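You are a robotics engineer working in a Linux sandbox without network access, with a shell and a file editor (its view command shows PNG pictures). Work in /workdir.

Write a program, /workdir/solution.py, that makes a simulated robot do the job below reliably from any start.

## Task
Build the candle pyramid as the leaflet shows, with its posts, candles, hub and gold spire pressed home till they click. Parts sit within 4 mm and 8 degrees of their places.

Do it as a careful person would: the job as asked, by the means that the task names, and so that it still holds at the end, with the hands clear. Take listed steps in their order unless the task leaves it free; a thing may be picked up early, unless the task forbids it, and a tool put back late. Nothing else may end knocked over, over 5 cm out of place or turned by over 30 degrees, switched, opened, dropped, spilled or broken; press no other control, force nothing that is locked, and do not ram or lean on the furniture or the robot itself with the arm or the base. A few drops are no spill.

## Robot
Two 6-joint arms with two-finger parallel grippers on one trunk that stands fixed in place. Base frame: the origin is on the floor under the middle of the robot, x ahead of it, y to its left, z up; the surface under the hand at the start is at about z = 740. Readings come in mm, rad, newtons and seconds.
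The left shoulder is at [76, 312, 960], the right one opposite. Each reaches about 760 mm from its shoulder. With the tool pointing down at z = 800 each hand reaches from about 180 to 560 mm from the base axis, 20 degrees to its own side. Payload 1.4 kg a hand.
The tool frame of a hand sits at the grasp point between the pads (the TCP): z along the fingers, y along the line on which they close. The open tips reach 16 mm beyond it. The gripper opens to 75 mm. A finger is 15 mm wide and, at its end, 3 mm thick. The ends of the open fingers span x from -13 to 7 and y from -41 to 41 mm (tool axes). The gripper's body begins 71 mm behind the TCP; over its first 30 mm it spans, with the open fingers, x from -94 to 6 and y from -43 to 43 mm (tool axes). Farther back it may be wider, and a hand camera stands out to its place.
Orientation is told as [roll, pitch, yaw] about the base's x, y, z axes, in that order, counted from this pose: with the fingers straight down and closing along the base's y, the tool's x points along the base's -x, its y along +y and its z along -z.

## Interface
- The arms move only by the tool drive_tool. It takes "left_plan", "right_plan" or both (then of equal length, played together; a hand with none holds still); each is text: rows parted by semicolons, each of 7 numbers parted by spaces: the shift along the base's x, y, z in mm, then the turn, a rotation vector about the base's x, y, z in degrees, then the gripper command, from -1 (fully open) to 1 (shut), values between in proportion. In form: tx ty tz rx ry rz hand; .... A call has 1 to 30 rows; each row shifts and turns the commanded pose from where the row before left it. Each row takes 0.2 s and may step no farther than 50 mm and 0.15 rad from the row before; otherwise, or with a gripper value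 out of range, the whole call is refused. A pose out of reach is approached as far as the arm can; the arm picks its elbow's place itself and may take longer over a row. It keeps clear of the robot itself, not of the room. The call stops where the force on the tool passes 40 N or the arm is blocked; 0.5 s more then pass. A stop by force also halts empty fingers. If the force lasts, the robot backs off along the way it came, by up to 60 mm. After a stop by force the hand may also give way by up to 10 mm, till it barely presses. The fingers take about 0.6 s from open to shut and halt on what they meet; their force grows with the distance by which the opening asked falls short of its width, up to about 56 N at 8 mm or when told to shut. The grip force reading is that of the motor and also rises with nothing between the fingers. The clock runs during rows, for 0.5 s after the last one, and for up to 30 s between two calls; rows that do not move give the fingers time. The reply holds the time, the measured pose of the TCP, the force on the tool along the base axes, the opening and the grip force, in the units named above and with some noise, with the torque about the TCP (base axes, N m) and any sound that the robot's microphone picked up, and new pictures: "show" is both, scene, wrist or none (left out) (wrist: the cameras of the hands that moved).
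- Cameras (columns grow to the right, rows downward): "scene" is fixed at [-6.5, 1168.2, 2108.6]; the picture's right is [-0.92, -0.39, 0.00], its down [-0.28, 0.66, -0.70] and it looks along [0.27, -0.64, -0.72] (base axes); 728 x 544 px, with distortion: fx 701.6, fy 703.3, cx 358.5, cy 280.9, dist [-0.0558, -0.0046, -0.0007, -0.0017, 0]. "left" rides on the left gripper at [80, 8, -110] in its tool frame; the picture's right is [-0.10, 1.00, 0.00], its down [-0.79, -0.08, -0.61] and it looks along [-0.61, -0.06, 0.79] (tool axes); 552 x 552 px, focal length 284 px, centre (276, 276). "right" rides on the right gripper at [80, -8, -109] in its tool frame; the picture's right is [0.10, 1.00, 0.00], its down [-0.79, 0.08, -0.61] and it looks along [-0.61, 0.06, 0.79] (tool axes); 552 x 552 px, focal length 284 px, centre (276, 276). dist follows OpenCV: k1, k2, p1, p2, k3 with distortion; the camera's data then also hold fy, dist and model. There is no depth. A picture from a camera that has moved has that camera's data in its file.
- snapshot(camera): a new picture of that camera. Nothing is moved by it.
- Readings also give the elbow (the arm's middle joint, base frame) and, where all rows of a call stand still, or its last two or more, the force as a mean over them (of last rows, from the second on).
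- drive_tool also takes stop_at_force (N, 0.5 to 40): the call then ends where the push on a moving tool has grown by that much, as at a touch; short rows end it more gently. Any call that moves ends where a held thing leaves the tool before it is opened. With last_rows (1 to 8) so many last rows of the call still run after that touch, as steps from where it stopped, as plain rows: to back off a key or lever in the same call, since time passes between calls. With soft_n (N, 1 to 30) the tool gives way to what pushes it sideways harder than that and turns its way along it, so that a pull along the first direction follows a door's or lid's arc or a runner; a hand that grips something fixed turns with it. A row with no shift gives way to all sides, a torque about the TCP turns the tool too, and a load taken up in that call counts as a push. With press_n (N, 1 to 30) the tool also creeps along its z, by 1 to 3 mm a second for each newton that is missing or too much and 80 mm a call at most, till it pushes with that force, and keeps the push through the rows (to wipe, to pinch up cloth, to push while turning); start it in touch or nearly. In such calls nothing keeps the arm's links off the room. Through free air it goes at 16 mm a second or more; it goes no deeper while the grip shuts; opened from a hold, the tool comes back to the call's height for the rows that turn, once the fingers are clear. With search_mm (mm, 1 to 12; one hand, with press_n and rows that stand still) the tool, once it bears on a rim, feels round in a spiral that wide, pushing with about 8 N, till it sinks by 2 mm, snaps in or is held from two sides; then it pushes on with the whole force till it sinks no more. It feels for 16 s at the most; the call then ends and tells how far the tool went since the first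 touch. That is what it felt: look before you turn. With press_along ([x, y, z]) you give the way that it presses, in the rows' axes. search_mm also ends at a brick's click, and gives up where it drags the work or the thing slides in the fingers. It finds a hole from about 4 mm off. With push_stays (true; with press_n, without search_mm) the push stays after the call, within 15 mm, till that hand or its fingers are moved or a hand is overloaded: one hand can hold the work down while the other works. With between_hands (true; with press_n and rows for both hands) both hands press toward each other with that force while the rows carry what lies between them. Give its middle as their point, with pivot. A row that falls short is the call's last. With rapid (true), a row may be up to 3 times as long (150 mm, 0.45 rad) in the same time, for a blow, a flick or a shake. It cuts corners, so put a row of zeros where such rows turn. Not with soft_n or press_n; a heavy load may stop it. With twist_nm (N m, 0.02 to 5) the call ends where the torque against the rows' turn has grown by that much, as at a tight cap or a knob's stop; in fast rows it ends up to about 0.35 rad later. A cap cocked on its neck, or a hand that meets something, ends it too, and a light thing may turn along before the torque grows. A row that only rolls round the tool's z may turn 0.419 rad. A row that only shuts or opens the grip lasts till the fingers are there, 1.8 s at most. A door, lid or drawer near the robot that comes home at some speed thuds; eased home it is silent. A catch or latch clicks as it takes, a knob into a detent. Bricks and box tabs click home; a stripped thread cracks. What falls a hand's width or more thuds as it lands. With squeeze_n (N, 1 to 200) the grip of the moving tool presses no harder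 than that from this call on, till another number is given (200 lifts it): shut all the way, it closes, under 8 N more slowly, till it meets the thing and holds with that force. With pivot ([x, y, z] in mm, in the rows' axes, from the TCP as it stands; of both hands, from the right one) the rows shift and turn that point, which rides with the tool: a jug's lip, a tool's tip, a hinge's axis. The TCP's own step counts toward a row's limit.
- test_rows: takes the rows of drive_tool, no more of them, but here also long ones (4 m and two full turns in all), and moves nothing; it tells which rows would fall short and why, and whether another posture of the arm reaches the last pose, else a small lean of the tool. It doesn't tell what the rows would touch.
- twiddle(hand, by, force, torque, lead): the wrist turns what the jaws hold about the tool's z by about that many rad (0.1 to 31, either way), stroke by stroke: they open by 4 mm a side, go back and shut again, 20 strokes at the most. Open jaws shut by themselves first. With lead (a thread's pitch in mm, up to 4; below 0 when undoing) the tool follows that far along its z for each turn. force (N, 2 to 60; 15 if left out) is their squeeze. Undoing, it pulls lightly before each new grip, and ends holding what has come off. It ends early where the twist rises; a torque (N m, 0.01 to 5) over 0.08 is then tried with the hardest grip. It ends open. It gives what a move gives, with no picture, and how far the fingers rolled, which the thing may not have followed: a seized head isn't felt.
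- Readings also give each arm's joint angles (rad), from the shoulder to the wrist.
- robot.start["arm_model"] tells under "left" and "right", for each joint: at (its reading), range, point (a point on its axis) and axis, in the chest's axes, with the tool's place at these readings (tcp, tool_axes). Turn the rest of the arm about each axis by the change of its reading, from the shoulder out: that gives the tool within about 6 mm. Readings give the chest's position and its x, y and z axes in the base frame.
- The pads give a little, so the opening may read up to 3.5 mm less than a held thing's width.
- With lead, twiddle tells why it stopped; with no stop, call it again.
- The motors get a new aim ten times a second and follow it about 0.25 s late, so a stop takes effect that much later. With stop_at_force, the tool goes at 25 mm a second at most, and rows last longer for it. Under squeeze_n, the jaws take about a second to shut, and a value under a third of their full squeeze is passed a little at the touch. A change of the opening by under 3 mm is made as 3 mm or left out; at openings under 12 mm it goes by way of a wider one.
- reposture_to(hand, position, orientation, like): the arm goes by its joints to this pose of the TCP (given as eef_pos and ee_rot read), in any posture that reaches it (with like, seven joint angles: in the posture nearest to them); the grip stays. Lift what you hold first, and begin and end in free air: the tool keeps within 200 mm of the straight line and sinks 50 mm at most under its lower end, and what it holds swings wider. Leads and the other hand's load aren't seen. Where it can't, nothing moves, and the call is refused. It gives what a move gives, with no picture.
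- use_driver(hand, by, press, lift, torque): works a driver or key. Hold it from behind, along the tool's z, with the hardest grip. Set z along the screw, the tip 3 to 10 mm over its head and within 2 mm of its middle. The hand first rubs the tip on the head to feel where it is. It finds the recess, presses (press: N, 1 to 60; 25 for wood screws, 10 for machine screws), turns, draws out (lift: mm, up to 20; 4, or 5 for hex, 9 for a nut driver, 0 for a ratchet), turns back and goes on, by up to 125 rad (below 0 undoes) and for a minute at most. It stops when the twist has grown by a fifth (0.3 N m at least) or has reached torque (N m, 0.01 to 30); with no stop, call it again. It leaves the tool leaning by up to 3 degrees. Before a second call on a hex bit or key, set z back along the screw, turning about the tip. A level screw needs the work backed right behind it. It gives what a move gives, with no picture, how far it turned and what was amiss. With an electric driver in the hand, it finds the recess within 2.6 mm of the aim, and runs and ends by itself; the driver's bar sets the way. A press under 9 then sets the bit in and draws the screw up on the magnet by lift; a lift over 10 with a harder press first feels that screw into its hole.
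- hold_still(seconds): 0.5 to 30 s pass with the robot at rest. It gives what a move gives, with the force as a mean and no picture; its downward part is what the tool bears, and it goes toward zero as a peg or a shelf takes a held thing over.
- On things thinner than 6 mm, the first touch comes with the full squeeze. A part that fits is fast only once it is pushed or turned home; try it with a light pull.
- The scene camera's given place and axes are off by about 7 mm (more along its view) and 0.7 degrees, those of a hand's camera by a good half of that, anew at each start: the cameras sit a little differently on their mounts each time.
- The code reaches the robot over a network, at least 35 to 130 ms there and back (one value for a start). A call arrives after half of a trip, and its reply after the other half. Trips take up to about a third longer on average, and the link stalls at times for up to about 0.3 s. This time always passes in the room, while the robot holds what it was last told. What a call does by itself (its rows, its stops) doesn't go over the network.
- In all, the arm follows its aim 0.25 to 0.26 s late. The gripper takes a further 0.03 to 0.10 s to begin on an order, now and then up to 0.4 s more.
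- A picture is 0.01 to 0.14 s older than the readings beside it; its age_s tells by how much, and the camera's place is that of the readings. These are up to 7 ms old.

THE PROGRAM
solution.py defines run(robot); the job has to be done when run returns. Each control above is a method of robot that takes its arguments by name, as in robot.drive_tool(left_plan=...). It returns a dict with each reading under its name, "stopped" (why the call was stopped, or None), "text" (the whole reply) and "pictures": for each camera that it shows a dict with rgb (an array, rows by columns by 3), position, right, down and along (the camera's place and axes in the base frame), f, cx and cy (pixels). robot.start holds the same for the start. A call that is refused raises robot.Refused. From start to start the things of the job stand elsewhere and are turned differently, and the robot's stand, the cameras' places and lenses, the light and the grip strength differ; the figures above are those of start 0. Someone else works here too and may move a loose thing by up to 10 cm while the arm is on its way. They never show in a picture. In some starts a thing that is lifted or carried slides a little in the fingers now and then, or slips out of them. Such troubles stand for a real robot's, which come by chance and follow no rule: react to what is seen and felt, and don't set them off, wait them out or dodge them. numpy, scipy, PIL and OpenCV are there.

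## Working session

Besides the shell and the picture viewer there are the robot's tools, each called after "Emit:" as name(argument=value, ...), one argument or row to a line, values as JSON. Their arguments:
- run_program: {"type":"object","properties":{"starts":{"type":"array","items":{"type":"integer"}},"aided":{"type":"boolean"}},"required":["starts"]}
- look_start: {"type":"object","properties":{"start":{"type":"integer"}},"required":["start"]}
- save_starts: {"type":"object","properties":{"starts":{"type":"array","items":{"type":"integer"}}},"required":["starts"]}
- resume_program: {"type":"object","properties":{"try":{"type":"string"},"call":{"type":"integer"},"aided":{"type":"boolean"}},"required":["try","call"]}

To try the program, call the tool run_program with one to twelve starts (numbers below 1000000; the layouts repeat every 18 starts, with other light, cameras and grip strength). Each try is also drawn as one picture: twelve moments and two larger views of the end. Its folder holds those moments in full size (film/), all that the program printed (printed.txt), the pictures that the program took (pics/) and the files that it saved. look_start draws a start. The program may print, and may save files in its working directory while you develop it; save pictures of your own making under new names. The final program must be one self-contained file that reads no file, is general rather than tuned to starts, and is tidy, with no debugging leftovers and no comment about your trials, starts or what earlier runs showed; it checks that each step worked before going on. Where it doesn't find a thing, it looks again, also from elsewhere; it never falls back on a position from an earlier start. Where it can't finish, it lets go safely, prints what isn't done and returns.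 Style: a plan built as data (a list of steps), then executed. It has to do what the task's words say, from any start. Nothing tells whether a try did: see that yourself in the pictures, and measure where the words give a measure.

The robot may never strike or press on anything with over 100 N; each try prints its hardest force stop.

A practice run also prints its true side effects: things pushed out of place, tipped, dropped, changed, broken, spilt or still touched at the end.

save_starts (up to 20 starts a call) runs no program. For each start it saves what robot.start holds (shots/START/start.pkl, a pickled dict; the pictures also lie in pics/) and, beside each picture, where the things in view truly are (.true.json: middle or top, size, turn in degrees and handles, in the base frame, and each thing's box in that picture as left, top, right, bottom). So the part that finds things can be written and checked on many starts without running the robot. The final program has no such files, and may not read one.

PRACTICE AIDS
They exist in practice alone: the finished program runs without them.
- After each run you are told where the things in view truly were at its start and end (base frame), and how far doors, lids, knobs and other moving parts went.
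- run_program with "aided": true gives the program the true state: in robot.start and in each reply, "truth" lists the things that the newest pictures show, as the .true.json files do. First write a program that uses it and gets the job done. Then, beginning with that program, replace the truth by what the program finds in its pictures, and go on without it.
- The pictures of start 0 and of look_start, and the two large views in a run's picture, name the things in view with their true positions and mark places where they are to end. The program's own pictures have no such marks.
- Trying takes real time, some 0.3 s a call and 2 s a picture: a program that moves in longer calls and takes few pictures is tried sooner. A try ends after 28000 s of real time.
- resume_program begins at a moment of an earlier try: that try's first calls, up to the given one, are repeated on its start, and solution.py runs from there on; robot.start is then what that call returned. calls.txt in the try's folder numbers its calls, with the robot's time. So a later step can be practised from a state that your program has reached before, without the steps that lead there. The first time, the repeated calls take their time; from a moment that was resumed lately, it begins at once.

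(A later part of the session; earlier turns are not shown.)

```bash
cd /workdir && cat src/30_view.py src/40_arm.py src/50_world.py
```

```text
# ---------------------------------------------------------------- pictures

def colour_space(rgb, cloth):
    """Redness, yellowness and brightness, each as a logarithm and relative to the table cloth."""
    r, g, b = np.moveaxis(np.log((rgb + 10.0) / (cloth + 10.0), dtype=np.float32), -1, 0)
    return np.stack([r - g, g - b, (r + 2 * g + b) / 4], -1)


def likeness(colours, material):
    """The density of these colours on things of that material."""
    total = 0.0
    for weight, mean, width in COLOURS[material]:
        z = (colours - np.float32(mean)) / np.float32(width)
        total = total + float(weight / np.prod(width) / 14) * (1 + np.einsum("...i,...i", z, z) / 6) ** -4.5
    return total


class View:
    """A picture and the lens that took it. The camera's pose is passed in, as it is refined."""

    def __init__(self, picture):
        self.rgb = picture["rgb"].astype(np.float32)
        self.focal = np.array([picture["f"], picture.get("fy", picture["f"])])
        self.centre = np.array([picture["cx"], picture["cy"]]) - 0.5
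        self.bend = picture.get("dist", (0.0, 0.0))[:2]
        self.size = np.array(self.rgb.shape[1::-1])
        u, _, vt = np.linalg.svd(np.c_[picture["right"], picture["down"], picture["along"]])
        self.pose = pose(picture["position"], u @ vt)
        self.cloth = np.array([135.0, 145.0, 150.0], np.float32)
        self.layout = []

    def project(self, points):
        local = (points - self.pose[:3, 3]) @ self.pose[:3, :3]
        flat = local[..., :2] / np.maximum(local[..., 2:], 1.0)
        if self.bend[0]:
            r2 = np.minimum((flat ** 2).sum(-1, keepdims=True), 1.5)
            flat = flat * (1 + self.bend[0] * r2 + self.bend[1] * r2 ** 2)
        return flat * self.focal + self.centre, local[..., 2]

    def inside(self, pixels, margin=2):
        return ((pixels > margin) & (pixels < self.size - 1 - margin)).all(-1)

    def rays(self, pixels):
        flat = (pixels - self.centre) / self.focal
        return np.c_[flat, np.ones(len(flat))] @ self.pose[:3, :3].T

    def sample(self, pixels):
        pixels = pixels.astype(np.float32)
        return cv2.remap(self.rgb, pixels[..., 0], pixels[..., 1], cv2.INTER_CUBIC, borderMode=cv2.BORDER_REPLICATE).clip(0)

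    def arrange(self, solids):
        """Notes where each piece of these (solid, pose) pairs falls in the picture."""
        self.layout = []
        for solid, T in solids:
            pixels, depth = self.project(carry(T, solid.corners))
            low, high = pixels.min(1), pixels.max(1)
            shows = (depth.max(1) > 5) & (high > 0).all(1) & (low < self.size).all(1)
            if shows.any():
                eye = carry(inverse(T), self.pose[:3, 3])
                planes = solid.planes[shows]
                heights = planes[..., :3] @ eye + planes[..., 3]
                normals = planes[..., :3] @ T[:3, :3].T
                self.layout.append((low[shows], high[shows], normals, heights, solid.materials[shows]))
        self.layout = [np.concatenate(column).astype(np.float32) for column in zip(*self.layout)]

    def cast(self, pixels):
        """Depth and material of what the model shows at these pixels."""
        rays, eye = self.rays(pixels), self.pose[:3, 3]
        depth = np.where(rays[:, 2] < -1e-3, (TABLE - eye[2]) / np.minimum(rays[:, 2], -1e-3), 1e5)
        spot = eye + rays * depth[:, None]
        on_cloth = (np.abs(spot[:, 0] - 480) < 190) & (np.abs(spot[:, 1]) < 560)
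        material = np.where(on_cloth, CLOTH, ROOM)
        if self.layout:
            low, high, normals, heights, materials = self.layout
            u, v = pixels[:, :1], pixels[:, 1:]
            ray, piece = np.nonzero((u > low[:, 0]) & (u < high[:, 0]) & (v > low[:, 1]) & (v < high[:, 1]))
            slope = np.einsum("nkj,nj->nk", normals[piece], rays[ray].astype(np.float32))
            crossing = -heights[piece] / np.where(np.abs(slope) < 1e-7, 1e-7, slope)
            enter = np.where(slope <= -1e-7, crossing, 0).max(1)
            leave = np.where(slope > -1e-7, crossing, np.inf).min(1)
            hits = np.flatnonzero((enter < leave) & (enter < depth[ray]))
            hits = hits[np.argsort(-enter[hits])]
            depth[ray[hits]], material[ray[hits]] = enter[hits], materials[piece[hits]]
        return depth, material

    def balance(self):
        """Takes the cloth's colour from where the model shows bare table."""
        grid = np.mgrid[8:self.size[0] - 8:14, 8:self.size[1] - 8:14].reshape(2, -1).T
        colours = self.rgb[grid[:, 1], grid[:, 0]][self.cast(grid.astype(float))[1] == CLOTH]
        colours = colours[(colours[:, 2] > 0.92 * colours[:, 0]) & (colours[:, 1] > 70) & (colours[:, 2] < 235)]
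        if len(colours) > 20:
            self.cloth = np.median(colours, 0)

    def outline(self, solid, T):
        """The solid's visible edge points, their pixels and normals, and the materials on both sides."""
        points, tangents = solid.edges(carry(inverse(T), self.pose[:3, 3]))
        points, tangents = carry(T, points), tangents @ T[:3, :3].T
        pixels, depth = self.project(points)
        along = self.project(points + tangents)[0] - pixels
        keep = self.inside(pixels, 4) & (depth > 20) & (np.linalg.norm(along, axis=1) * depth > 0.2 * self.focal[0])
        keep = np.flatnonzero(keep)
        keep = keep[np.unique((pixels[keep] // 2.5) @ (1, 1000), return_index=True)[1]]
        points, pixels, depth, normals = points[keep], pixels[keep], depth[keep], unit(along[keep])[:, ::-1] * (1, -1)
        near, material = self.cast(np.vstack([pixels + k * normals for k in (-0.6, 0.6, -2.2, 2.2)]))
        near, material = near.reshape(4, -1), material.reshape(4, -1)
        nearest = np.minimum(near[0], near[1])
        keep = (np.abs(nearest - depth) < 2.5 + 0.012 * depth) & (material[0] != material[1])
        keep &= (material[0] == material[2]) & (material[1] == material[3])
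        return points[keep], pixels[keep], normals[keep], material[:2, keep].T

    def edge_scores(self, pixels, normals, materials, reach):
        """How much each spot along each normal, in half pixels, looks like the expected edge."""
        offsets = np.arange(-reach - 3, reach + 3.1, 0.5)
        line = pixels[:, None] + offsets[:, None] * normals[:, None]
        aside = 0.7 * normals[:, None, ::-1] * (1, -1)
        rgb = (self.sample(line + aside) + self.sample(line - aside)) / 2
        colours = colour_space(rgb, self.cloth)
        like = np.empty((2,) + colours.shape[:2], np.float32)
        for side in (0, 1):
            for material in np.unique(materials[:, side]):
                rows = materials[:, side] == material
                like[side, rows] = likeness(colours[rows], material)
        share = like / (like.sum(0) + 0.01)
        count = len(offsets) - 12
        before = sum(share[0, :, k:k + count] for k in (0, 1, 2, 3)) / 4
        after = sum(share[1, :, k:k + count] for k in (9, 10, 11, 12)) / 4
        step = np.linalg.norm(rgb[:, 2:] - rgb[:, :-2], axis=-1)
        left, middle, right = (step[:, k:k + count] for k in (4, 5, 6))
        crest = (middle >= left) & (middle > right)
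        exact = offsets[6:-6] + 0.25 * (right - left) / np.maximum(2 * middle - left - right, 1e-3) * crest
        return exact, crest * before * after * middle / (middle + 10)

    def edge_jacobian(self, points, normals):
        """Pixels that each edge point goes along its normal for a mm along each base axis."""
        local = (points - self.pose[:3, 3]) @ self.pose[:3, :3]
        scaled = normals * self.focal / local[:, 2:]
        return np.c_[scaled, -(scaled * local[:, :2]).sum(1) / local[:, 2]] @ self.pose[:3, :3].T


def pick_edges(offsets, scores, expected, spread):
    """For each line the likeliest edge near the expected offset, and how far to trust it."""
    odds = scores / (1 + ((offsets - expected[:, None]) / spread[:, None]) ** 2 / 3) ** 2
    best = odds.argmax(1)
    rows = np.arange(len(best))
    return offsets[rows, best], odds[rows, best] / (odds.sum(1) + 0.08)



# ---------------------------------------------------------------- arms

JOINTS = [0, 1, 3, 4, 5, 6]
UPRIGHT = np.array([0, 0, 90, 0, 90, 0]) * DEG
STIFFNESS = np.array([80, 80, 80, 14, 10, 10]) * 1e3            # N mm per rad
TRAIL = np.array([[4, 17, 13, 8, 9, 8], [-4, -12, -10, -13, -9, -8]]) * 1e-3   # reading less command, going down and up
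OPENING = 75.0
DRIFT = np.repeat([0.8, 0.2 * DEG], 3)
ARM_ERRORS = np.concatenate([DRIFT, [0.012] * 6, [0.06] * 3, [7] * 3, [0.01] * 3, [0.002] * 6])


class Arm:
    """An arm's kinematics and readings, and how far its tool truly lies from where it is read.

    That error is a sum of: a drift, joint offsets, turns of the tool about the wrist's axes,
    a shift and a turn in the base frame, and the play in each joint.
    """

    def __init__(self, name, start):
        model, chest = start["arm_model"][name], np.array(start["chest position"])
        self.name = name
        self.zero, self.limits = np.array(model["at"])[JOINTS], np.array(model["range"])[JOINTS]
        self.pivots, self.axes = np.array(model["point"])[JOINTS] + chest, unit(np.array(model["axis"])[JOINTS])
        u, _, vt = np.linalg.svd(np.array(model["tool_axes"]).T)
        self.zero_tool = pose(model["tcp"] + chest, u @ vt)
        tool, jacobian, (foot, shoulder, elbow, wrist, swivel, roll) = self.forward(UPRIGHT)
        self.signs = np.sign(jacobian[3:].sum(0))
        self.foot, self.shoulder = foot[:2], complex(shoulder[0] - foot[0], shoulder[2])
        self.upper, self.fore = complex(*(elbow - shoulder)[::2]), complex(*(wrist - elbow)[::2])
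        self.link = swivel[0] - wrist[0]
        self.hand = carry(inverse(tool), (swivel[0], roll[1], roll[2]))
        self.errors, self.states = np.zeros(len(ARM_ERRORS)), None
        self.play, self.trail = np.zeros(6), TRAIL.copy()
        self.opening, self.load = OPENING, None
        self.read = self.angles = None
        self.take(start)
        self.command = self.angles - self.trail.mean(0)

    def forward(self, angles):
        """The tool's pose, its Jacobian and the joints' places."""
        T, pivots, axes = np.eye(4), [], []
        for pivot, axis, angle in zip(self.pivots, self.axes, angles - self.zero):
            pivots.append(carry(T, pivot))
            axes.append(T[:3, :3] @ axis)
            R = turn(axis * angle)
            T = T @ pose(pivot - R @ pivot, R)
        T = T @ self.zero_tool
        return T, np.vstack([np.cross(axes, T[:3, 3] - pivots).T, np.transpose(axes)]), pivots

    def solve(self, T):
        """Joint angles for one or many tool poses; the elbow is straight where they are too far."""
        x, z = T[..., :3, 0], T[..., :3, 2]
        centre = T[..., :3, 3] + T[..., :3, :3] @ self.hand
        out = centre[..., 0] - self.foot[0] + 1j * (centre[..., 1] - self.foot[1])
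        along, side = ((v[..., 0] + 1j * v[..., 1]) / out * abs(out) for v in (z, x))
        link = along.real + 1j * z[..., 2]
        link = link / np.maximum(abs(link), 1e-9)
        reach = abs(out) + 1j * centre[..., 2] - self.link * link - self.shoulder
        a, b = abs(self.upper), abs(self.fore)
        bend = np.arccos(np.clip((abs(reach) ** 2 - a * a - b * b) / (2 * a * b), -1, 1))
        upper = np.angle(reach) - np.angle(a + b * np.exp(-1j * bend))
        shoulder = np.angle(self.upper) - upper
        elbow = np.angle(self.fore) - (upper - bend) - shoulder
        swivel = np.arcsin(np.clip(along.imag, -1, 1))
        level = (side.real + 1j * x[..., 2]) / link
        roll = np.arctan2(side.imag * np.cos(swivel) - level.real * np.sin(swivel), -level.imag)
        wrist = wrap(-np.angle(link) - shoulder - elbow)
        return UPRIGHT + self.signs * np.stack([np.angle(out), shoulder, elbow, wrist, swivel, roll], -1)

    def slack(self, angles):
        """How far the nearest joint is from its stop, or the elbow from being too straight to steer."""
        stops = np.minimum(angles - self.limits[:, 0], self.limits[:, 1] - angles).min(-1)
        return np.minimum(stops, (angles[..., 2] - 0.75) / 2)

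    def take(self, reply):
        """Notes the readings, and returns how far the joints have moved."""
        roll, pitch, yaw = reply[self.name + "_ee_rot"]
        self.read = tool_at(reply[self.name + "_eef_pos"], pitch, yaw, roll)
        self.gap = reply[self.name + "_finger_gap"]
        self.force = np.array(reply.get(self.name + "_mean force", reply[self.name + "_ft_force"]))
        angles = self.solve(self.read)
        change = angles - (angles if self.angles is None else self.angles)
        self.angles, self.play = angles, np.clip(self.play + change * (abs(change) > 0.002) / 0.005, -1, 1)
        self.effects = self.error_effects(angles)
        return np.linalg.norm(change)

    def error_effects(self, angles):
        jacobian = self.forward(angles)[1]
        turns = np.vstack([np.zeros((3, 3)), jacobian[3:, 3:]])
        return np.hstack([np.eye(6), jacobian, turns, np.eye(6), jacobian * self.play])

    def pose(self):
        return moved(self.read, self.effects @ self.errors)

    def twist(self, size):
        H = np.zeros((6, size))
        H[:, self.states] = adjoint(pose(self.pose()[:3, 3])) @ self.effects
        return H

    def angles_for(self, T):
        """The joint readings at which the tool truly has this pose."""
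        angles = self.solve(moved(T, -self.effects @ self.errors))
        for _ in range(2):
            angles = self.solve(moved(T, -self.error_effects(angles) @ self.errors))
        return angles

    def pose_at(self, angles):
        return moved(self.forward(angles)[0], self.error_effects(angles) @ self.errors)



# ---------------------------------------------------------------- what is known of the world

def spread(shift, tilt, height=None, spin=None):
    """Standard deviations of a pose: mm sideways and in height, degrees of tilt and of spin."""
    return np.array([shift, shift, shift if height is None else height,
                     tilt * DEG, tilt * DEG, (tilt if spin is None else spin) * DEG])


JITTER = spread(0.15, 0.15)         # by how much one picture misjudges a part, however many edges it shows
EDGE_NOISE, SIZE_NOISE = 0.6, 0.7   # pixels: of one edge point, and of a part's apparent size


class Body:
    """A solid with a pose on its parent: an arm, another body, or the room."""

    def __init__(self, solid, parent=None, local=np.eye(4), kind=None):
        self.solid, self.parent, self.local, self.kind = solid, parent, local, kind
        self.states, self.seat, self.found = None, None, parent is not None

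    def pose(self):
        return self.local if self.parent is None else self.parent.pose() @ self.local

    def chain(self):
        """This body and the bodies that it rests on."""
        return [self] + (self.parent.chain() if isinstance(self.parent, Body) else [])

    def twist(self, size):
        """The small motion of this body, about the base frame's origin, for each error in the filter."""
        H = np.zeros((6, size)) if self.parent is None else self.parent.twist(size)
        if self.states is not None:
            T = self.pose()
            H[:, self.states] += adjoint(pose(T[:3, 3], T[:3, :3] @ self.local[:3, :3].T))
        return H


class World:
    """The places of all parts and the errors of the arms and their cameras, with their joint covariance."""

    def __init__(self, start):
        self.covariance = np.zeros((0, 0))
        self.arms = {name: Arm(name, start) for name in HANDS}
        self.bodies, self.kit = [], []
        for name, arm in self.arms.items():
            arm.states = self.grow(ARM_ERRORS)
            arm.camera = self.add(Body(None, arm, inverse(arm.read) @ View(start["pictures"][name]).pose))
            self.loosen(arm.camera, spread(3.5, 0.4))
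            arm.fingers = [Body(finger, arm) for finger in FINGERS]
            arm.palm = Body(PALM, arm)
        self.take(start)
        for kind in LOOSE:
            thing = self.add(Body(kind.solid, kind=kind))
            self.kit.append(thing)
            for member, local in RACKS.get(kind, ()):
                self.kit.append(self.add(Body(member.solid, thing, local, member)))
                self.loosen(self.kit[-1], spread(0.4, 1.5, 0.3))

    @property
    def parts(self):
        return [body for body in self.kit if body.chain()[-1].found]

    def all(self, kind):
        return [body for body in self.kit if body.kind is kind]

    def family(self, body):
        return [other for other in self.kit if body in other.chain()]

    def grow(self, deviations):
        size = len(self.covariance)
        self.covariance = np.pad(self.covariance, (0, len(deviations)))
        self.covariance[size:, size:] = np.diag(np.square(deviations))
        return slice(size, len(self.covariance))

    def add(self, body):
        body.states = self.grow(np.zeros(6))
        self.bodies.append(body)
        return body

    def loosen(self, body, deviations, about=None):
        """Makes a body's pose less certain; it may turn about a point of its parent."""
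        A = adjoint(pose((0, 0, 0) if about is None else about - body.local[:3, 3]))
        self.covariance[body.states, body.states] += A @ np.diag(deviations ** 2) @ A.T

    def put(self, body, parent, T, deviations, twist=None):
        """The body is now at about the pose T and rides on this parent.

        What was known of its place is forgotten, unless the twist tells with which errors it goes.
        """
        size = len(self.covariance)
        body.parent, body.local, body.found = parent, T if parent is None else inverse(parent.pose()) @ T, True
        link = np.eye(size)
        link[body.states] = 0
        if twist is not None:
            frame = pose(T[:3, 3], T[:3, :3] @ body.local[:3, :3].T)
            link[body.states] = adjoint(inverse(frame)) @ (twist - (0 if parent is None else parent.twist(size)))
        self.covariance = link @ self.covariance @ link.T
        self.loosen(body, deviations)

    def hand_over(self, body, parent, deviations):
        self.put(body, parent, body.pose(), deviations, body.twist(len(self.covariance)))

    def put_as_seen(self, body, T, view):
        """Puts a body on the table where a picture shows it, and so with that camera's errors."""
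        ray, follow = T[:3, 3] - view.pose[:3, 3], np.diag([1.0, 1, 1, 0, 0, 1])
        follow[:3, :3] -= np.outer(ray, UP) / ray[2]
        twist = adjoint(pose(T[:3, 3])) @ follow @ adjoint(pose(-T[:3, 3])) @ view.arm.camera.twist(len(self.covariance))
        lies = T[2, 2] < 0.9
        self.put(body, None, T, spread(5, 4 if lies else 0.05, 1 if lies else 0.05, 6), twist)

    def take(self, reply):
        for arm in self.arms.values():
            way = arm.take(reply)
            if way > 0.003:
                drift, keep = slice(arm.states.start, arm.states.start + 6), np.exp(-0.02 - way / 0.6)
                arm.errors[:6] *= keep
                self.covariance[drift] *= keep
                self.covariance[:, drift] *= keep
                self.covariance[drift, drift] += np.diag(DRIFT ** 2) * (1 - keep ** 2) * (1 if arm.angles[2] > 0.9 else 25)
            for side, finger in zip((1, -1), arm.fingers):
                finger.local = at(0, side * arm.gap / 2, 0)

    def save(self):
        places = [(body.parent, body.local, body.found) for body in self.bodies]
        return self.covariance.copy(), [arm.errors.copy() for arm in self.arms.values()], places

    def restore(self, saved):
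        self.covariance = saved[0].copy()
        for arm, errors in zip(self.arms.values(), saved[1]):
            arm.errors = errors.copy()
        for body, place in zip(self.bodies, saved[2]):
            body.parent, body.local, body.found = place

    def correct(self, change):
        for arm in self.arms.values():
            arm.errors = arm.errors + change[arm.states]
        for body in self.bodies:
            if change[body.states].any():
                body.local = moved(body.local, change[body.states])

    def measure(self, row, residual, deviation):
        """Takes in one measured quantity; the row tells how it goes with the errors."""
        spill = self.covariance @ row
        gain = spill / (row @ spill + deviation ** 2)
        self.correct(gain * residual)
        self.covariance -= np.outer(gain, spill)

    def arrange(self, view):
        grippers = [body for arm in self.arms.values() for body in arm.fingers + [arm.palm]]
        view.pose = view.arm.camera.pose()
        view.arrange([(body.solid, body.pose()) for body in self.parts + grippers])

    def fit(self, view, bodies):
        """Refines everything by the edges of these bodies in the picture. Returns how well each one matches."""
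        size = len(self.covariance)
        total, quality, doubt = np.zeros(size), {}, None
        for narrowing in (1, 0.35, 0.1, 0):
            self.arrange(view)
            view.balance()
            camera = view.arm.camera.twist(size)
            seen, H, lines, jitter = [], [], [], []
            for body in bodies:
                T = body.pose()
                points, pixels, normals, materials = view.outline(body.solid, T)
                if len(points) >= 10:
                    slope = view.edge_jacobian(points, normals)
                    seen.append(body)
                    H.append(adjoint(pose(-T[:3, 3])) @ (body.twist(size) - camera))
                    lines.append((np.c_[slope, np.cross(points - T[:3, 3], slope)], pixels, normals, materials))
                    ray = np.r_[points.mean(0) - view.pose[:3, 3], 0, 0, 0] * SIZE_NOISE / np.linalg.norm(pixels.std(0))
                    jitter.append(np.diag(JITTER ** 2) + np.outer(ray, ray))
            if not seen:
                return {}
            H = np.vstack(H)
            doubt = H @ self.covariance @ H.T + block_diag(*jitter)
            blocks = [slice(6 * k, 6 * k + 6) for k in range(len(seen))]
            edges = []
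            for block, (J, pixels, normals, materials) in zip(blocks, lines):
                blur = np.clip(narrowing * np.sqrt(np.einsum("ni,ij,nj", J, doubt[block, block], J) / len(J)), 0.8, 22)
                edges.append((J, blur, *view.edge_scores(pixels, normals, materials, round(2.5 * blur) + 3 + round(4 * narrowing))))
            shift = np.zeros(len(H))
            for cooling in np.geomspace(1.5, 0.25, 6):
                information, pull = np.zeros_like(doubt), np.zeros(len(H))
                for body, block, (J, blur, offsets, scores) in zip(seen, blocks, edges):
                    width = max(cooling * (blur + 2 * narrowing), EDGE_NOISE)
                    found, trust = pick_edges(offsets, scores, J @ shift[block], np.full(len(J), width))
                    weighted = J.T * trust / width ** 2 / max(1, len(J) / 40) ** 0.5
                    information[block, block], pull[block] = weighted @ J, weighted @ found
                    quality[body] = trust.mean(), len(J)
                gain = np.linalg.inv(np.eye(len(H)) + information @ doubt)
                step = gain @ (pull + information @ H @ total)
                shift = doubt @ step - H @ total
            change = self.covariance @ H.T @ step - total
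            self.correct(change)
            total += change
        spill = self.covariance @ H.T
        self.covariance -= spill @ gain @ information @ spill.T
        self.covariance = (self.covariance + self.covariance.T) / 2
        self.arrange(view)
        return {body: quality[body] for body in seen}
```

```bash
cd /workdir && cat src/55_find.py src/60_sight.py src/65_moves.py src/70_grips.py
```

```text
def unexplained(view):
    """At every second pixel, how much likelier its colour is on each material than on what the model shows."""
    rgb = cv2.GaussianBlur(view.rgb, (0, 0), 0.6)[::2, ::2]
    colours = colour_space(rgb, view.cloth)
    pixels = np.mgrid[0:view.size[0]:2, 0:view.size[1]:2].T.astype(float)
    shown = np.hstack([view.cast(row.reshape(-1, 2))[1] for row in np.array_split(pixels, 8)]).reshape(rgb.shape[:2])
    shown[shown == ROOM] = CLOTH
    like = {material: likeness(colours, material) + 0.03 for material in range(CLOTH, GRIPPER + 1)}
    near = {material: cv2.dilate(np.uint8(shown == material), np.ones((5, 5))) for material in np.unique(shown)}
    known = np.max([like[material] * near[material] for material in near], 0)
    hidden = near.get(GRIPPER, 0)
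    return {material: np.float32(np.clip(np.log(like[material] / known), -2, 2) * (1 - hidden)) for material in like}


def candidates(view, gains, solids, rests):
    """Poses on the table at which these (solid, pose) pairs would explain the picture, the best first."""
    eye, layout = view.pose[:3, 3], view.layout
    materials = np.concatenate([solid.materials for solid, _ in solids])
    skin = np.vstack([carry(T, solid.skin[::7]) for solid, T in solids])
    promise = np.max([gains[material] for material in set(materials) - {HOLE, STEEL}], 0)

    def on_table(pixels, height):
        rays = view.rays(pixels)
        return eye + rays * ((TABLE + height - eye[2]) / np.minimum(rays[:, 2:], -0.15))

    height = np.mean([carry(rest, skin)[:, 2].mean() for rest in rests])
    spots = on_table(2.0 * np.argwhere(cv2.erode(promise, np.ones((2, 2))) > 1)[:, ::-1], height)
    spots = spots[(abs(spots[:, 0] - 480) < 290) & (abs(spots[:, 1]) < 620) & (np.linalg.norm(spots - eye, axis=1) < 3 * (eye[2] - TABLE))]
    cell = max(40, np.ptp(skin, axis=0).max() / 2.5)
    _, members, counts = np.unique(spots[:, :2] // cell, axis=0, return_inverse=True, return_counts=True)
    found = []
    for index in np.flatnonzero(counts >= 5):
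        spot = spots[members == index].mean(0)
        for rest in rests:
            T = shifted(rest, np.r_[spot[:2] - carry(rest, skin)[:, :2].mean(0), TABLE])
            pixels, depth = view.project(carry(T, skin))
            if depth.min() < 60:
                continue
            low, high = np.int32(pixels.min(0) // 2 - 5), np.int32(pixels.max(0) // 2 + 6)
            view.arrange([(solid, T @ local) for solid, local in solids])
            grid = np.mgrid[low[0]:high[0], low[1]:high[1]].T
            shown = view.cast(2.0 * grid.reshape(-1, 2))[1].reshape(grid.shape[:2])
            body = np.uint8(shown > CLOTH)
            rim = cv2.dilate(body, np.ones((5, 5))) - cv2.dilate(body, np.ones((3, 3)))
            play = int(0.4 * cell * view.focal[0] / depth.mean()) + 2
            size, corner = tuple(high - low + 2 * play), np.float32([[1, 0, play - low[0]], [0, 1, play - low[1]]])
            layers = [(gains[material], shown == material) for material in np.unique(shown[body > 0])]
            layers.append((-promise.clip(0) * float(min(2, 0.7 * body.sum() / max(rim.sum(), 1))), rim))
            score = sum(cv2.matchTemplate(cv2.warpAffine(gain, corner, size), np.float32(mask), cv2.TM_CCORR)
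                        for gain, mask in layers) / max(body.sum(), 12)
            _, best, _, place = cv2.minMaxLoc(score)
            middle = pixels.mean(0, keepdims=True)
            shift = on_table(middle + 2 * (np.array(place) - play), height) - on_table(middle, height)
            found.append((best, shifted(T, shift[0] * (1, 1, 0))))
    view.layout = layout
    return sorted((pair for pair in found if pair[0] > 0.35), key=lambda pair: -pair[0])


# ---------------------------------------------------------------- seeing

class Trouble(Exception):
    """Something went wrong that a new look and another try may mend."""


SEEN, SURE, FOUND = 0.3, 0.45, 0.56     # shares of a model's edges that the picture bears out


def rests(kind, lying=False):
    """The poses in which a thing may rest on the table at the origin."""
    if not lying:
        yaws = np.arange(-45, 46, 9) if kind in RACKS else np.arange(0, max(kind.period / DEG, 1), 12)
        return [at(0, 0, 0, yaw * DEG) for yaw in (yaws if kind not in (HUB, TURNTABLE) else [0])]
    return []


def alike(kind, T, near):
    """The pose T, turned about its axis to the like one that is nearest to another pose."""
    R = T[:3, :3].T @ near[:3, :3]
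    spin = np.arctan2(R[1, 0] - R[0, 1], R[0, 0] + R[1, 1])
    return T @ at(0, 0, 0, spin - (wrap(spin, kind.period) if kind.period else 0))


def merit(quality, bodies):
    """The share of these bodies' edges that matched, and how many edge points show."""
    pairs = np.array([quality[body] for body in bodies if body in quality]).reshape(-1, 2)
    return pairs[:, 0] @ pairs[:, 1] / max(pairs[:, 1].sum(), 1), pairs[:, 1].sum()


class Sight:
    """Keeps the world up to date with the hand cameras' pictures."""

    def __init__(self, robot, world):
        self.robot, self.world = robot, world
        self.quality = {}
        self.spun = None

    def picture(self, arm):
        view = View(self.robot.snapshot(camera=arm.name)["pictures"][arm.name])
        view.arm = arm
        return view

    def calibrate(self, arm):
        """Finds from the fingers' edges how the camera sits on its mount."""
        view = self.picture(arm)
        for _ in range(2):
            self.world.fit(view, arm.fingers)

    def refine(self, view):
        """Fits all parts to the picture, without heeding those that do not match it."""
        world = self.world
        saved = world.save()
        self.quality = world.fit(view, world.parts)
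        good = [body for body, (share, _) in self.quality.items() if share > SEEN]
        if len(good) < len(self.quality):
            world.restore(saved)
            self.quality.update(world.fit(view, good))

    def look(self, arm, *needed):
        """Takes a picture. What is not where it was is sought in it; the needed things have to show."""
        world, view = self.world, self.picture(arm)
        for body in world.parts:
            if body.parent is None:
                world.loosen(body, spread(0.1, 0, 0, 0.05))
        saved = world.save()
        self.refine(view)
        if self.spun and abs(spin := self.best_spin(view, self.spun, 45 * DEG)) > 3 * DEG:
            local = self.spun.local @ at(0, 0, 0, spin)
            world.restore(saved)
            self.spun.local = local
            self.refine(view)
        self.spun = None
        for body in [body for body in world.parts if body.parent is None or body in needed]:
            share, count = merit(self.quality, [body])
            if share < SURE and count >= (10 if body in needed else 40):
                self.mend(view, body)
        for body in needed:
            if merit(self.quality, [body])[0] < SEEN:
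                raise Trouble(f"the {body.kind.name} does not show where it should")
        return view

    def mend(self, view, body):
        """Tries whether a body that matches poorly has slipped a little, or has been moved."""
        world, family = self.world, self.world.family(body)
        saved, before = world.save(), merit(self.quality, family)[0]
        world.loosen(body, spread(6, 0, 0, 4) if body.parent is None else spread(3, 4))
        quality = world.fit(view, family)
        if merit(quality, family)[0] > max(SURE, before + 0.08):
            self.refine(view)
            return
        world.restore(saved)
        if body.parent is None and before < SEEN:
            if self.locate(view, body, near=body.pose()):
                self.refine(view)

    def locate(self, view, body, near=None, lying=False):
        """Seeks a thing on the table in this picture, and returns whether it was found."""
        world, family = self.world, self.world.family(body)
        saved, old = world.save(), body.pose()
        solids = [(member.solid, inverse(old) @ member.pose()) for member in family]
        body.found = False
        world.arrange(view)
        view.balance()
        guesses = near is not None and len(family) > 1 and [at(0, 0, 0, heading(old) + k * 9 * DEG) for k in range(-5, 6)]
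        tried, best = [], (FOUND, None)
        for _, T in candidates(view, unexplained(view), solids, guesses or rests(body.kind, lying)):
            gaps = [gap_between(T, other) for other in tried]
            if len(tried) == 4 or any(np.linalg.norm(gap * (1, 1, 1, 40, 40, 40)) < 14 for gap in gaps):
                continue
            if near is not None and np.linalg.norm(gap_between(T, near)[:2]) > 140:
                continue
            tried.append(T)
            world.put_as_seen(body, alike(body.kind, T, old), view)
            world.fit(view, family)
            if body.kind in (HUB, TURNTABLE) and len(family) == 1:
                body.local = body.local @ at(0, 0, 0, self.best_spin(view, body, body.kind.period / 2))
                world.loosen(body, spread(0, 0, 0, 3))
            share, count = merit(world.fit(view, family), family)
            if share > best[0] and count >= 14:
                best = share, world.save()
            world.restore(saved)
        world.restore(best[1] or saved)
        return best[1] is not None

    def match(self, view, bodies):
        """The share of these bodies' edges that the picture shows just where they are thought to be."""
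        self.world.arrange(view)
        trusts = [0.0]
        for body in bodies:
            _, pixels, normals, materials = view.outline(body.solid, body.pose())
            if len(pixels):
                offsets, scores = view.edge_scores(pixels, normals, materials, 4)
                trusts += list(pick_edges(offsets, scores, np.zeros(len(pixels)), np.full(len(pixels), 1.5))[1])
        return np.mean(trusts)

    def best_spin(self, view, body, limit):
        """The turn of a body about its axis with which its pegs, slots and load match the picture best."""
        local, family = body.local, self.world.family(body)
        spins, matches = np.arange(-limit, limit + 0.01, 5 * DEG), []
        for spin in spins:
            body.local = local @ at(0, 0, 0, spin)
            matches.append(self.match(view, family) - 0.01 * abs(spin))
        body.local = local
        self.world.arrange(view)
        return spins[np.argmax(matches)]


# ---------------------------------------------------------------- moving

RUN_UP = 0.011


def gripper_points(opening):
    """Points on the fingers and on the rest of the gripper, in the tool's frame."""
    fingers = [finger.skin[::3] + (0, side * opening / 2, 0) for side, finger in zip((1, -1), FINGERS)]
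    return np.vstack(fingers), np.vstack([PALM.skin, CAMERA.skin])


class Obstacles:
    """The table and the surfaces of some (solid, pose) pairs."""

    def __init__(self, solids):
        self.tree = cKDTree(np.vstack([carry(T, solid.skin) for solid, T in solids] + [np.zeros((1, 3))]))

    def clearance(self, points, enough=25.0):
        return min(self.tree.query(points, distance_upper_bound=enough)[0].min(), points[:, 2].min() - TABLE, enough)


def placed(bodies):
    return [(body.solid, body.pose()) for body in bodies]


class Moves:
    """Drives the arms. Friction leaves each joint short of its command, so commands lead by as much."""

    def __init__(self, robot, world):
        self.robot, self.world = robot, world
        self.clicked = False

    def send(self, arm, commands):
        """Plays a list of joint commands, one row each, or more where a step is too long."""
        rows, last, grip = [], arm.forward(arm.command)[0], 1 - 2 * arm.opening / OPENING
        for command in commands:
            T = arm.forward(command)[0]
            step = gap_between(last, T)
            count = int(max(np.linalg.norm(step[:3]) / 48, np.linalg.norm(step[3:]) / 0.145)) + 1
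            rows += [" ".join(f"{x:.4f}" for x in (*step[:3] / count, *step[3:] / count / DEG, grip))] * count
            last = T
        for first in range(0, len(rows), 30):
            reply = self.robot.drive_tool(**{arm.name + "_plan": ";".join(rows[first:first + 30])})
            self.world.take(reply)
            self.clicked |= "snap" in reply["text"] or "click" in reply["text"]
            if reply["stopped"] or "out of reach" in reply["text"]:
                arm.command = arm.angles
                raise Trouble(f"the {arm.name} arm stopped short")
        arm.command = commands[-1]

    def glide(self, arm, path, stride=40.0, free=True):
        """Goes through these joint readings. In free air it learns by how much the joints trail."""
        commands, last, run = [arm.command], arm.angles, np.zeros(6)
        for goal in path:
            way = goal - last
            moving = abs(way) > 0.0008
            run = np.where(moving & (way * run < 0), 0, run) + way * moving
            lead = np.where(run > 0, arm.trail[1], arm.trail[0])
            length = np.linalg.norm(gap_between(arm.forward(last)[0], arm.forward(goal)[0])[:3])
            count = int(max(length, 350 * abs(way).max()) / stride) + 1
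            for k in range(0 if len(commands) == 1 else 1, count + 1):
                commands.append(np.where(run != 0, last + way * k / count - lead, commands[-1]))
            last = goal
        self.send(arm, commands[1:] + commands[-1:])
        rest = arm.angles - arm.command
        if free and abs(arm.angles - last).max() > 0.08:
            arm.command = arm.angles - lead
            raise Trouble(f"the {arm.name} arm did not get there")
        if free:
            for row, way in enumerate((run < -0.004, run > 0.004)):
                arm.trail[row] += 0.45 * way * (rest - arm.trail[row])

    def line(self, arm, *goals, stride=15.0, free=True):
        """Goes along straight lines through these true poses of the tool."""
        path, T = [], arm.pose()
        for goal in goals:
            step = gap_between(T, goal)
            count = int(max(np.linalg.norm(step[:3]), 150 * np.linalg.norm(step[3:])) / stride) + 1
            path += [arm.angles_for(moved(T, step * (k + 1) / count)) for k in range(count)]
            T = goal
        if arm.slack(np.array(path)).min() < -0.1:
            raise Trouble(f"the {arm.name} arm does not reach")
        self.glide(arm, path, 1.5 * stride, free)

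    def rise(self, arm, height):
        self.line(arm, shifted(arm.pose(), UP * height), free=False)

    def swoop(self, arm, goal, height, free=True):
        """Comes straight down to the goal from a height. Joints that hardly share in that get a run-up before."""
        low, middle, high = (arm.angles_for(shifted(goal, UP * level)) for level in (0, height, height + 6))
        idle = abs(low - middle) < 0.005
        low[idle] = middle[idle] = (0.65 * low + 0.35 * middle)[idle]
        start = middle - np.where(low < middle, -1, 1) * np.maximum(abs(high - middle), RUN_UP)
        lift = [arm.angles_for(shifted(arm.pose(), UP * 0.8 * height))] if arm.pose()[2, 3] < goal[2, 3] + 0.6 * height else []
        self.glide(arm, lift + [start, middle, low], 7.0, free)

    def bear(self, arm, angles, force, point):
        """The command with which the arm, held at these readings, pushes with a force at a point of the tool."""
        T, jacobian, _ = arm.forward(angles)
        torque = jacobian.T @ np.r_[force, np.cross(T[:3, :3] @ point, force)]
        share = np.clip(0.5 + torque / STIFFNESS / (arm.trail[0] - arm.trail[1]), 0, 1)
        return angles + np.clip(torque / STIFFNESS, -0.16, 0.16) - share * arm.trail[1] - (1 - share) * arm.trail[0]

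    def ramp(self, arm, *commands):
        """Goes through these commands in small steps, and rests at the last."""
        rows = [arm.command]
        for command in commands:
            rows += list(np.linspace(rows[-1], command, int(abs(command - rows[-1]).max() / 0.025) + 2)[1:])
        self.send(arm, rows[1:] + rows[-1:])

    def push(self, arm, force, point):
        """Presses straight down where the tool is. Something has to bear it."""
        self.ramp(arm, self.bear(arm, arm.angles, -UP * force, point))

    def relax(self, arm):
        self.push(arm, 0.0, np.zeros(3))

    def coax(self, arm, point, depth):
        """Leans straight down, which slides a part down a chamfer, and then aims that much deeper."""
        lean, drop = (arm.angles_for(shifted(arm.pose(), -UP * way)) for way in (1, depth))
        lean = self.bear(arm, lean, -UP * 3.0, point)
        self.ramp(arm, lean, lean, self.bear(arm, drop, -UP * 0.4, point))

    def grip(self, arm, opening):
        arm.opening = min(opening, OPENING)
        self.send(arm, [arm.command])

    def travel(self, arm, goal):
        """Goes to a pose by the shortest of some arched ways that keeps clear of everything."""
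        world = self.world
        other = world.arms[OTHER_HAND[arm.name]]
        things = [body for body in world.parts if body is not arm.load] + other.fingers + [other.palm]
        obstacles = Obstacles(placed(things) + [(CAMERA, other.pose())])
        cloud = np.vstack(gripper_points(max(arm.opening, arm.gap)))[::2]
        if arm.load:
            cloud = np.vstack([cloud, carry(arm.load.local, arm.load.solid.skin[::3])])
        ends = (arm.pose(), goal)
        room = [obstacles.clearance(carry(T, cloud)) for T in ends]
        farthest = max(LEAFLET, *(beyond(carry(T, cloud)) for T in ends)) + 5

        def arch(T, height):
            inward = np.r_[unit(arm.foot - T[:2, 3]), 0]
            levels = sorted({0, min(height, 70), height})
            return [arm.angles_for(shifted(T, UP * level + inward * 0.7 * max(0, level - 70))) for level in levels]

        def shortfall(path):
            worst = 0.0
            for a, b in zip(path, path[1:]):
                for angles in np.linspace(a, b, int(abs(b - a).max() / 0.04) + 2)[1:]:
                    T = arm.pose_at(angles)
                    points = carry(T, cloud)
                    need = min(24, *(r - 2 + 0.25 * np.linalg.norm((T - end)[:3, 3]) for r, end in zip(room, ends)))
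                    worst = max(worst, need - obstacles.clearance(points), beyond(points) - farthest)
                    if worst > 12:
                        return worst
            return worst

        ups, downs = ([arch(T, height) for height in (0, 35, 70, 120, 180, 240)] for T in ends)
        paths = [np.array(up + down[::-1]) for up in ups for down in downs]
        paths = [path for path in paths if arm.slack(path[1:]).min() > -0.02]
        best = (12, None)
        for path in sorted(paths, key=lambda path: np.linalg.norm(np.diff(path, axis=0), axis=1).sum()):
            best = min(best, (shortfall(path), path), key=lambda pair: pair[0])
            if best[0] <= 0:
                break
        if best[1] is None:
            raise Trouble(f"the {arm.name} arm finds no clear way")
        self.glide(arm, best[1][1:])


LEAFLET = 650.0


def beyond(points):
    """How far the points reach toward the leaflet, which leans back behind the work."""
    return np.max(points[:, 0] - 0.25 * (points[:, 2] - TABLE) - 2 * np.maximum(abs(points[:, 1] + 100) - 300, 0))


# ---------------------------------------------------------------- choosing grips

PITCHES = np.array([15, 22, 30, 37, 44, 50, 56, 62]) * DEG
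LOWEST_CORNER = np.array([6.5, 0.0, 16.0])


@cache
def grips(kind):
    """Tool poses in a part's frame, by hold and pitch and then by heading, and a cost for each."""
    tools, costs = [], []
    for rank, (forward, height) in enumerate(kind.holds):
        for pitch in PITCHES:
            tool = tool_at((forward - 1, 0, height), -pitch) @ pose(-LOWEST_CORNER)
            foot = carry(inverse(tool), -UP * 10) - (80, 0, -110)
            aslant = np.arccos(unit(foot) @ (-0.61, 0, 0.79))
            tools.append([at(0, 0, 0, 2 * np.pi * k / kind.headings) @ tool for k in range(kind.headings)])
            costs.append(0.2 * rank + 0.4 * ((pitch - 35 * DEG) / (25 * DEG)) ** 2 + lack(-aslant, -32 * DEG, 12 * DEG))
    return np.array(tools), np.array(costs)


def lack(value, enough, scale):
    return (np.maximum(enough - value, 0) / scale) ** 2


def hover_height(kind, T, tool):
    """How far over its grip the hand has to be for the fingertips to clear the part."""
    return max(45.0, carry(T, kind.solid.skin)[:, 2].max() - tool[2, 3] + 36)


class Access:
    """The cost for an arm of each grip on a part that has the pose T. Collisions are checked on demand."""

    def __init__(self, arm, kind, T, obstacles, margin, choices=None):
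        self.pose, self.obstacles, self.own = T, obstacles, Obstacles([(kind.solid, T)])
        self.grips, costs = choices or grips(kind)
        self.fingers, self.body = gripper_points(min(kind.width + 2 * margin, OPENING))
        error = arm.effects @ arm.errors
        tools = pose(-error[:3]) @ T @ self.grips
        tools[..., :3, :3] = turn(-error[3:]) @ tools[..., :3, :3]
        angles, over = arm.solve(tools), arm.solve(pose(UP * 70) @ tools)
        slack = np.minimum(arm.slack(angles), arm.slack(over) + 0.04)
        self.cost = costs[:, None] + 2 * lack(slack, 0.3, 0.25) + 0.6 * (angles[..., 4] - np.pi / 2) ** 2 + 0.2 * angles[..., 5] ** 2
        self.cost[(slack < 0.06) | (tools[..., 2, 2] > -0.2)] = np.inf
        self.checked = np.zeros(self.cost.shape, bool)

    def check(self, index):
        if self.checked[index]:
            return
        self.checked[index] = True
        tool = self.pose @ self.grips[index]
        fingers, body = carry(tool, self.fingers), carry(tool, self.body)
        near = self.obstacles.clearance(np.vstack([fingers + UP * lift for lift in (0, 8, 20)]), 8)
        far = near > 0.8 and min(self.own.clearance(body) + 4, *(self.obstacles.clearance(body + UP * lift) for lift in (0, 25, 50)))
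        self.cost[index] += np.inf if far < 7 else lack(near, 7, 5) + 2 * lack(far, 22, 14)

    def best(self):
        while True:
            index = np.unravel_index(self.cost.argmin(), self.cost.shape)
            if self.checked[index] or self.cost[index] == np.inf:
                return self.cost[index], self.grips[index]
            self.check(index)


def best_grip(pick, place, period):
    """The cost of the cheapest grip that suits both ends, and that grip."""
    rows, headings = pick.cost.shape
    stride = max(1, round(headings * period / (2 * np.pi)))
    while True:
        alike = place.cost.reshape(rows, -1, stride)
        total = pick.cost + np.tile(alike.min(1), headings // stride)
        row, side = np.unravel_index(total.argmin(), total.shape)
        other = alike[row, :, side % stride].argmin() * stride + side % stride
        if total.min() == np.inf or pick.checked[row, side] and place.checked[row, other]:
            return total.min(), pick.grips[row, side]
        place.check((row, other))
        if place.cost[row, other] < np.inf:
            pick.check((row, side))
```

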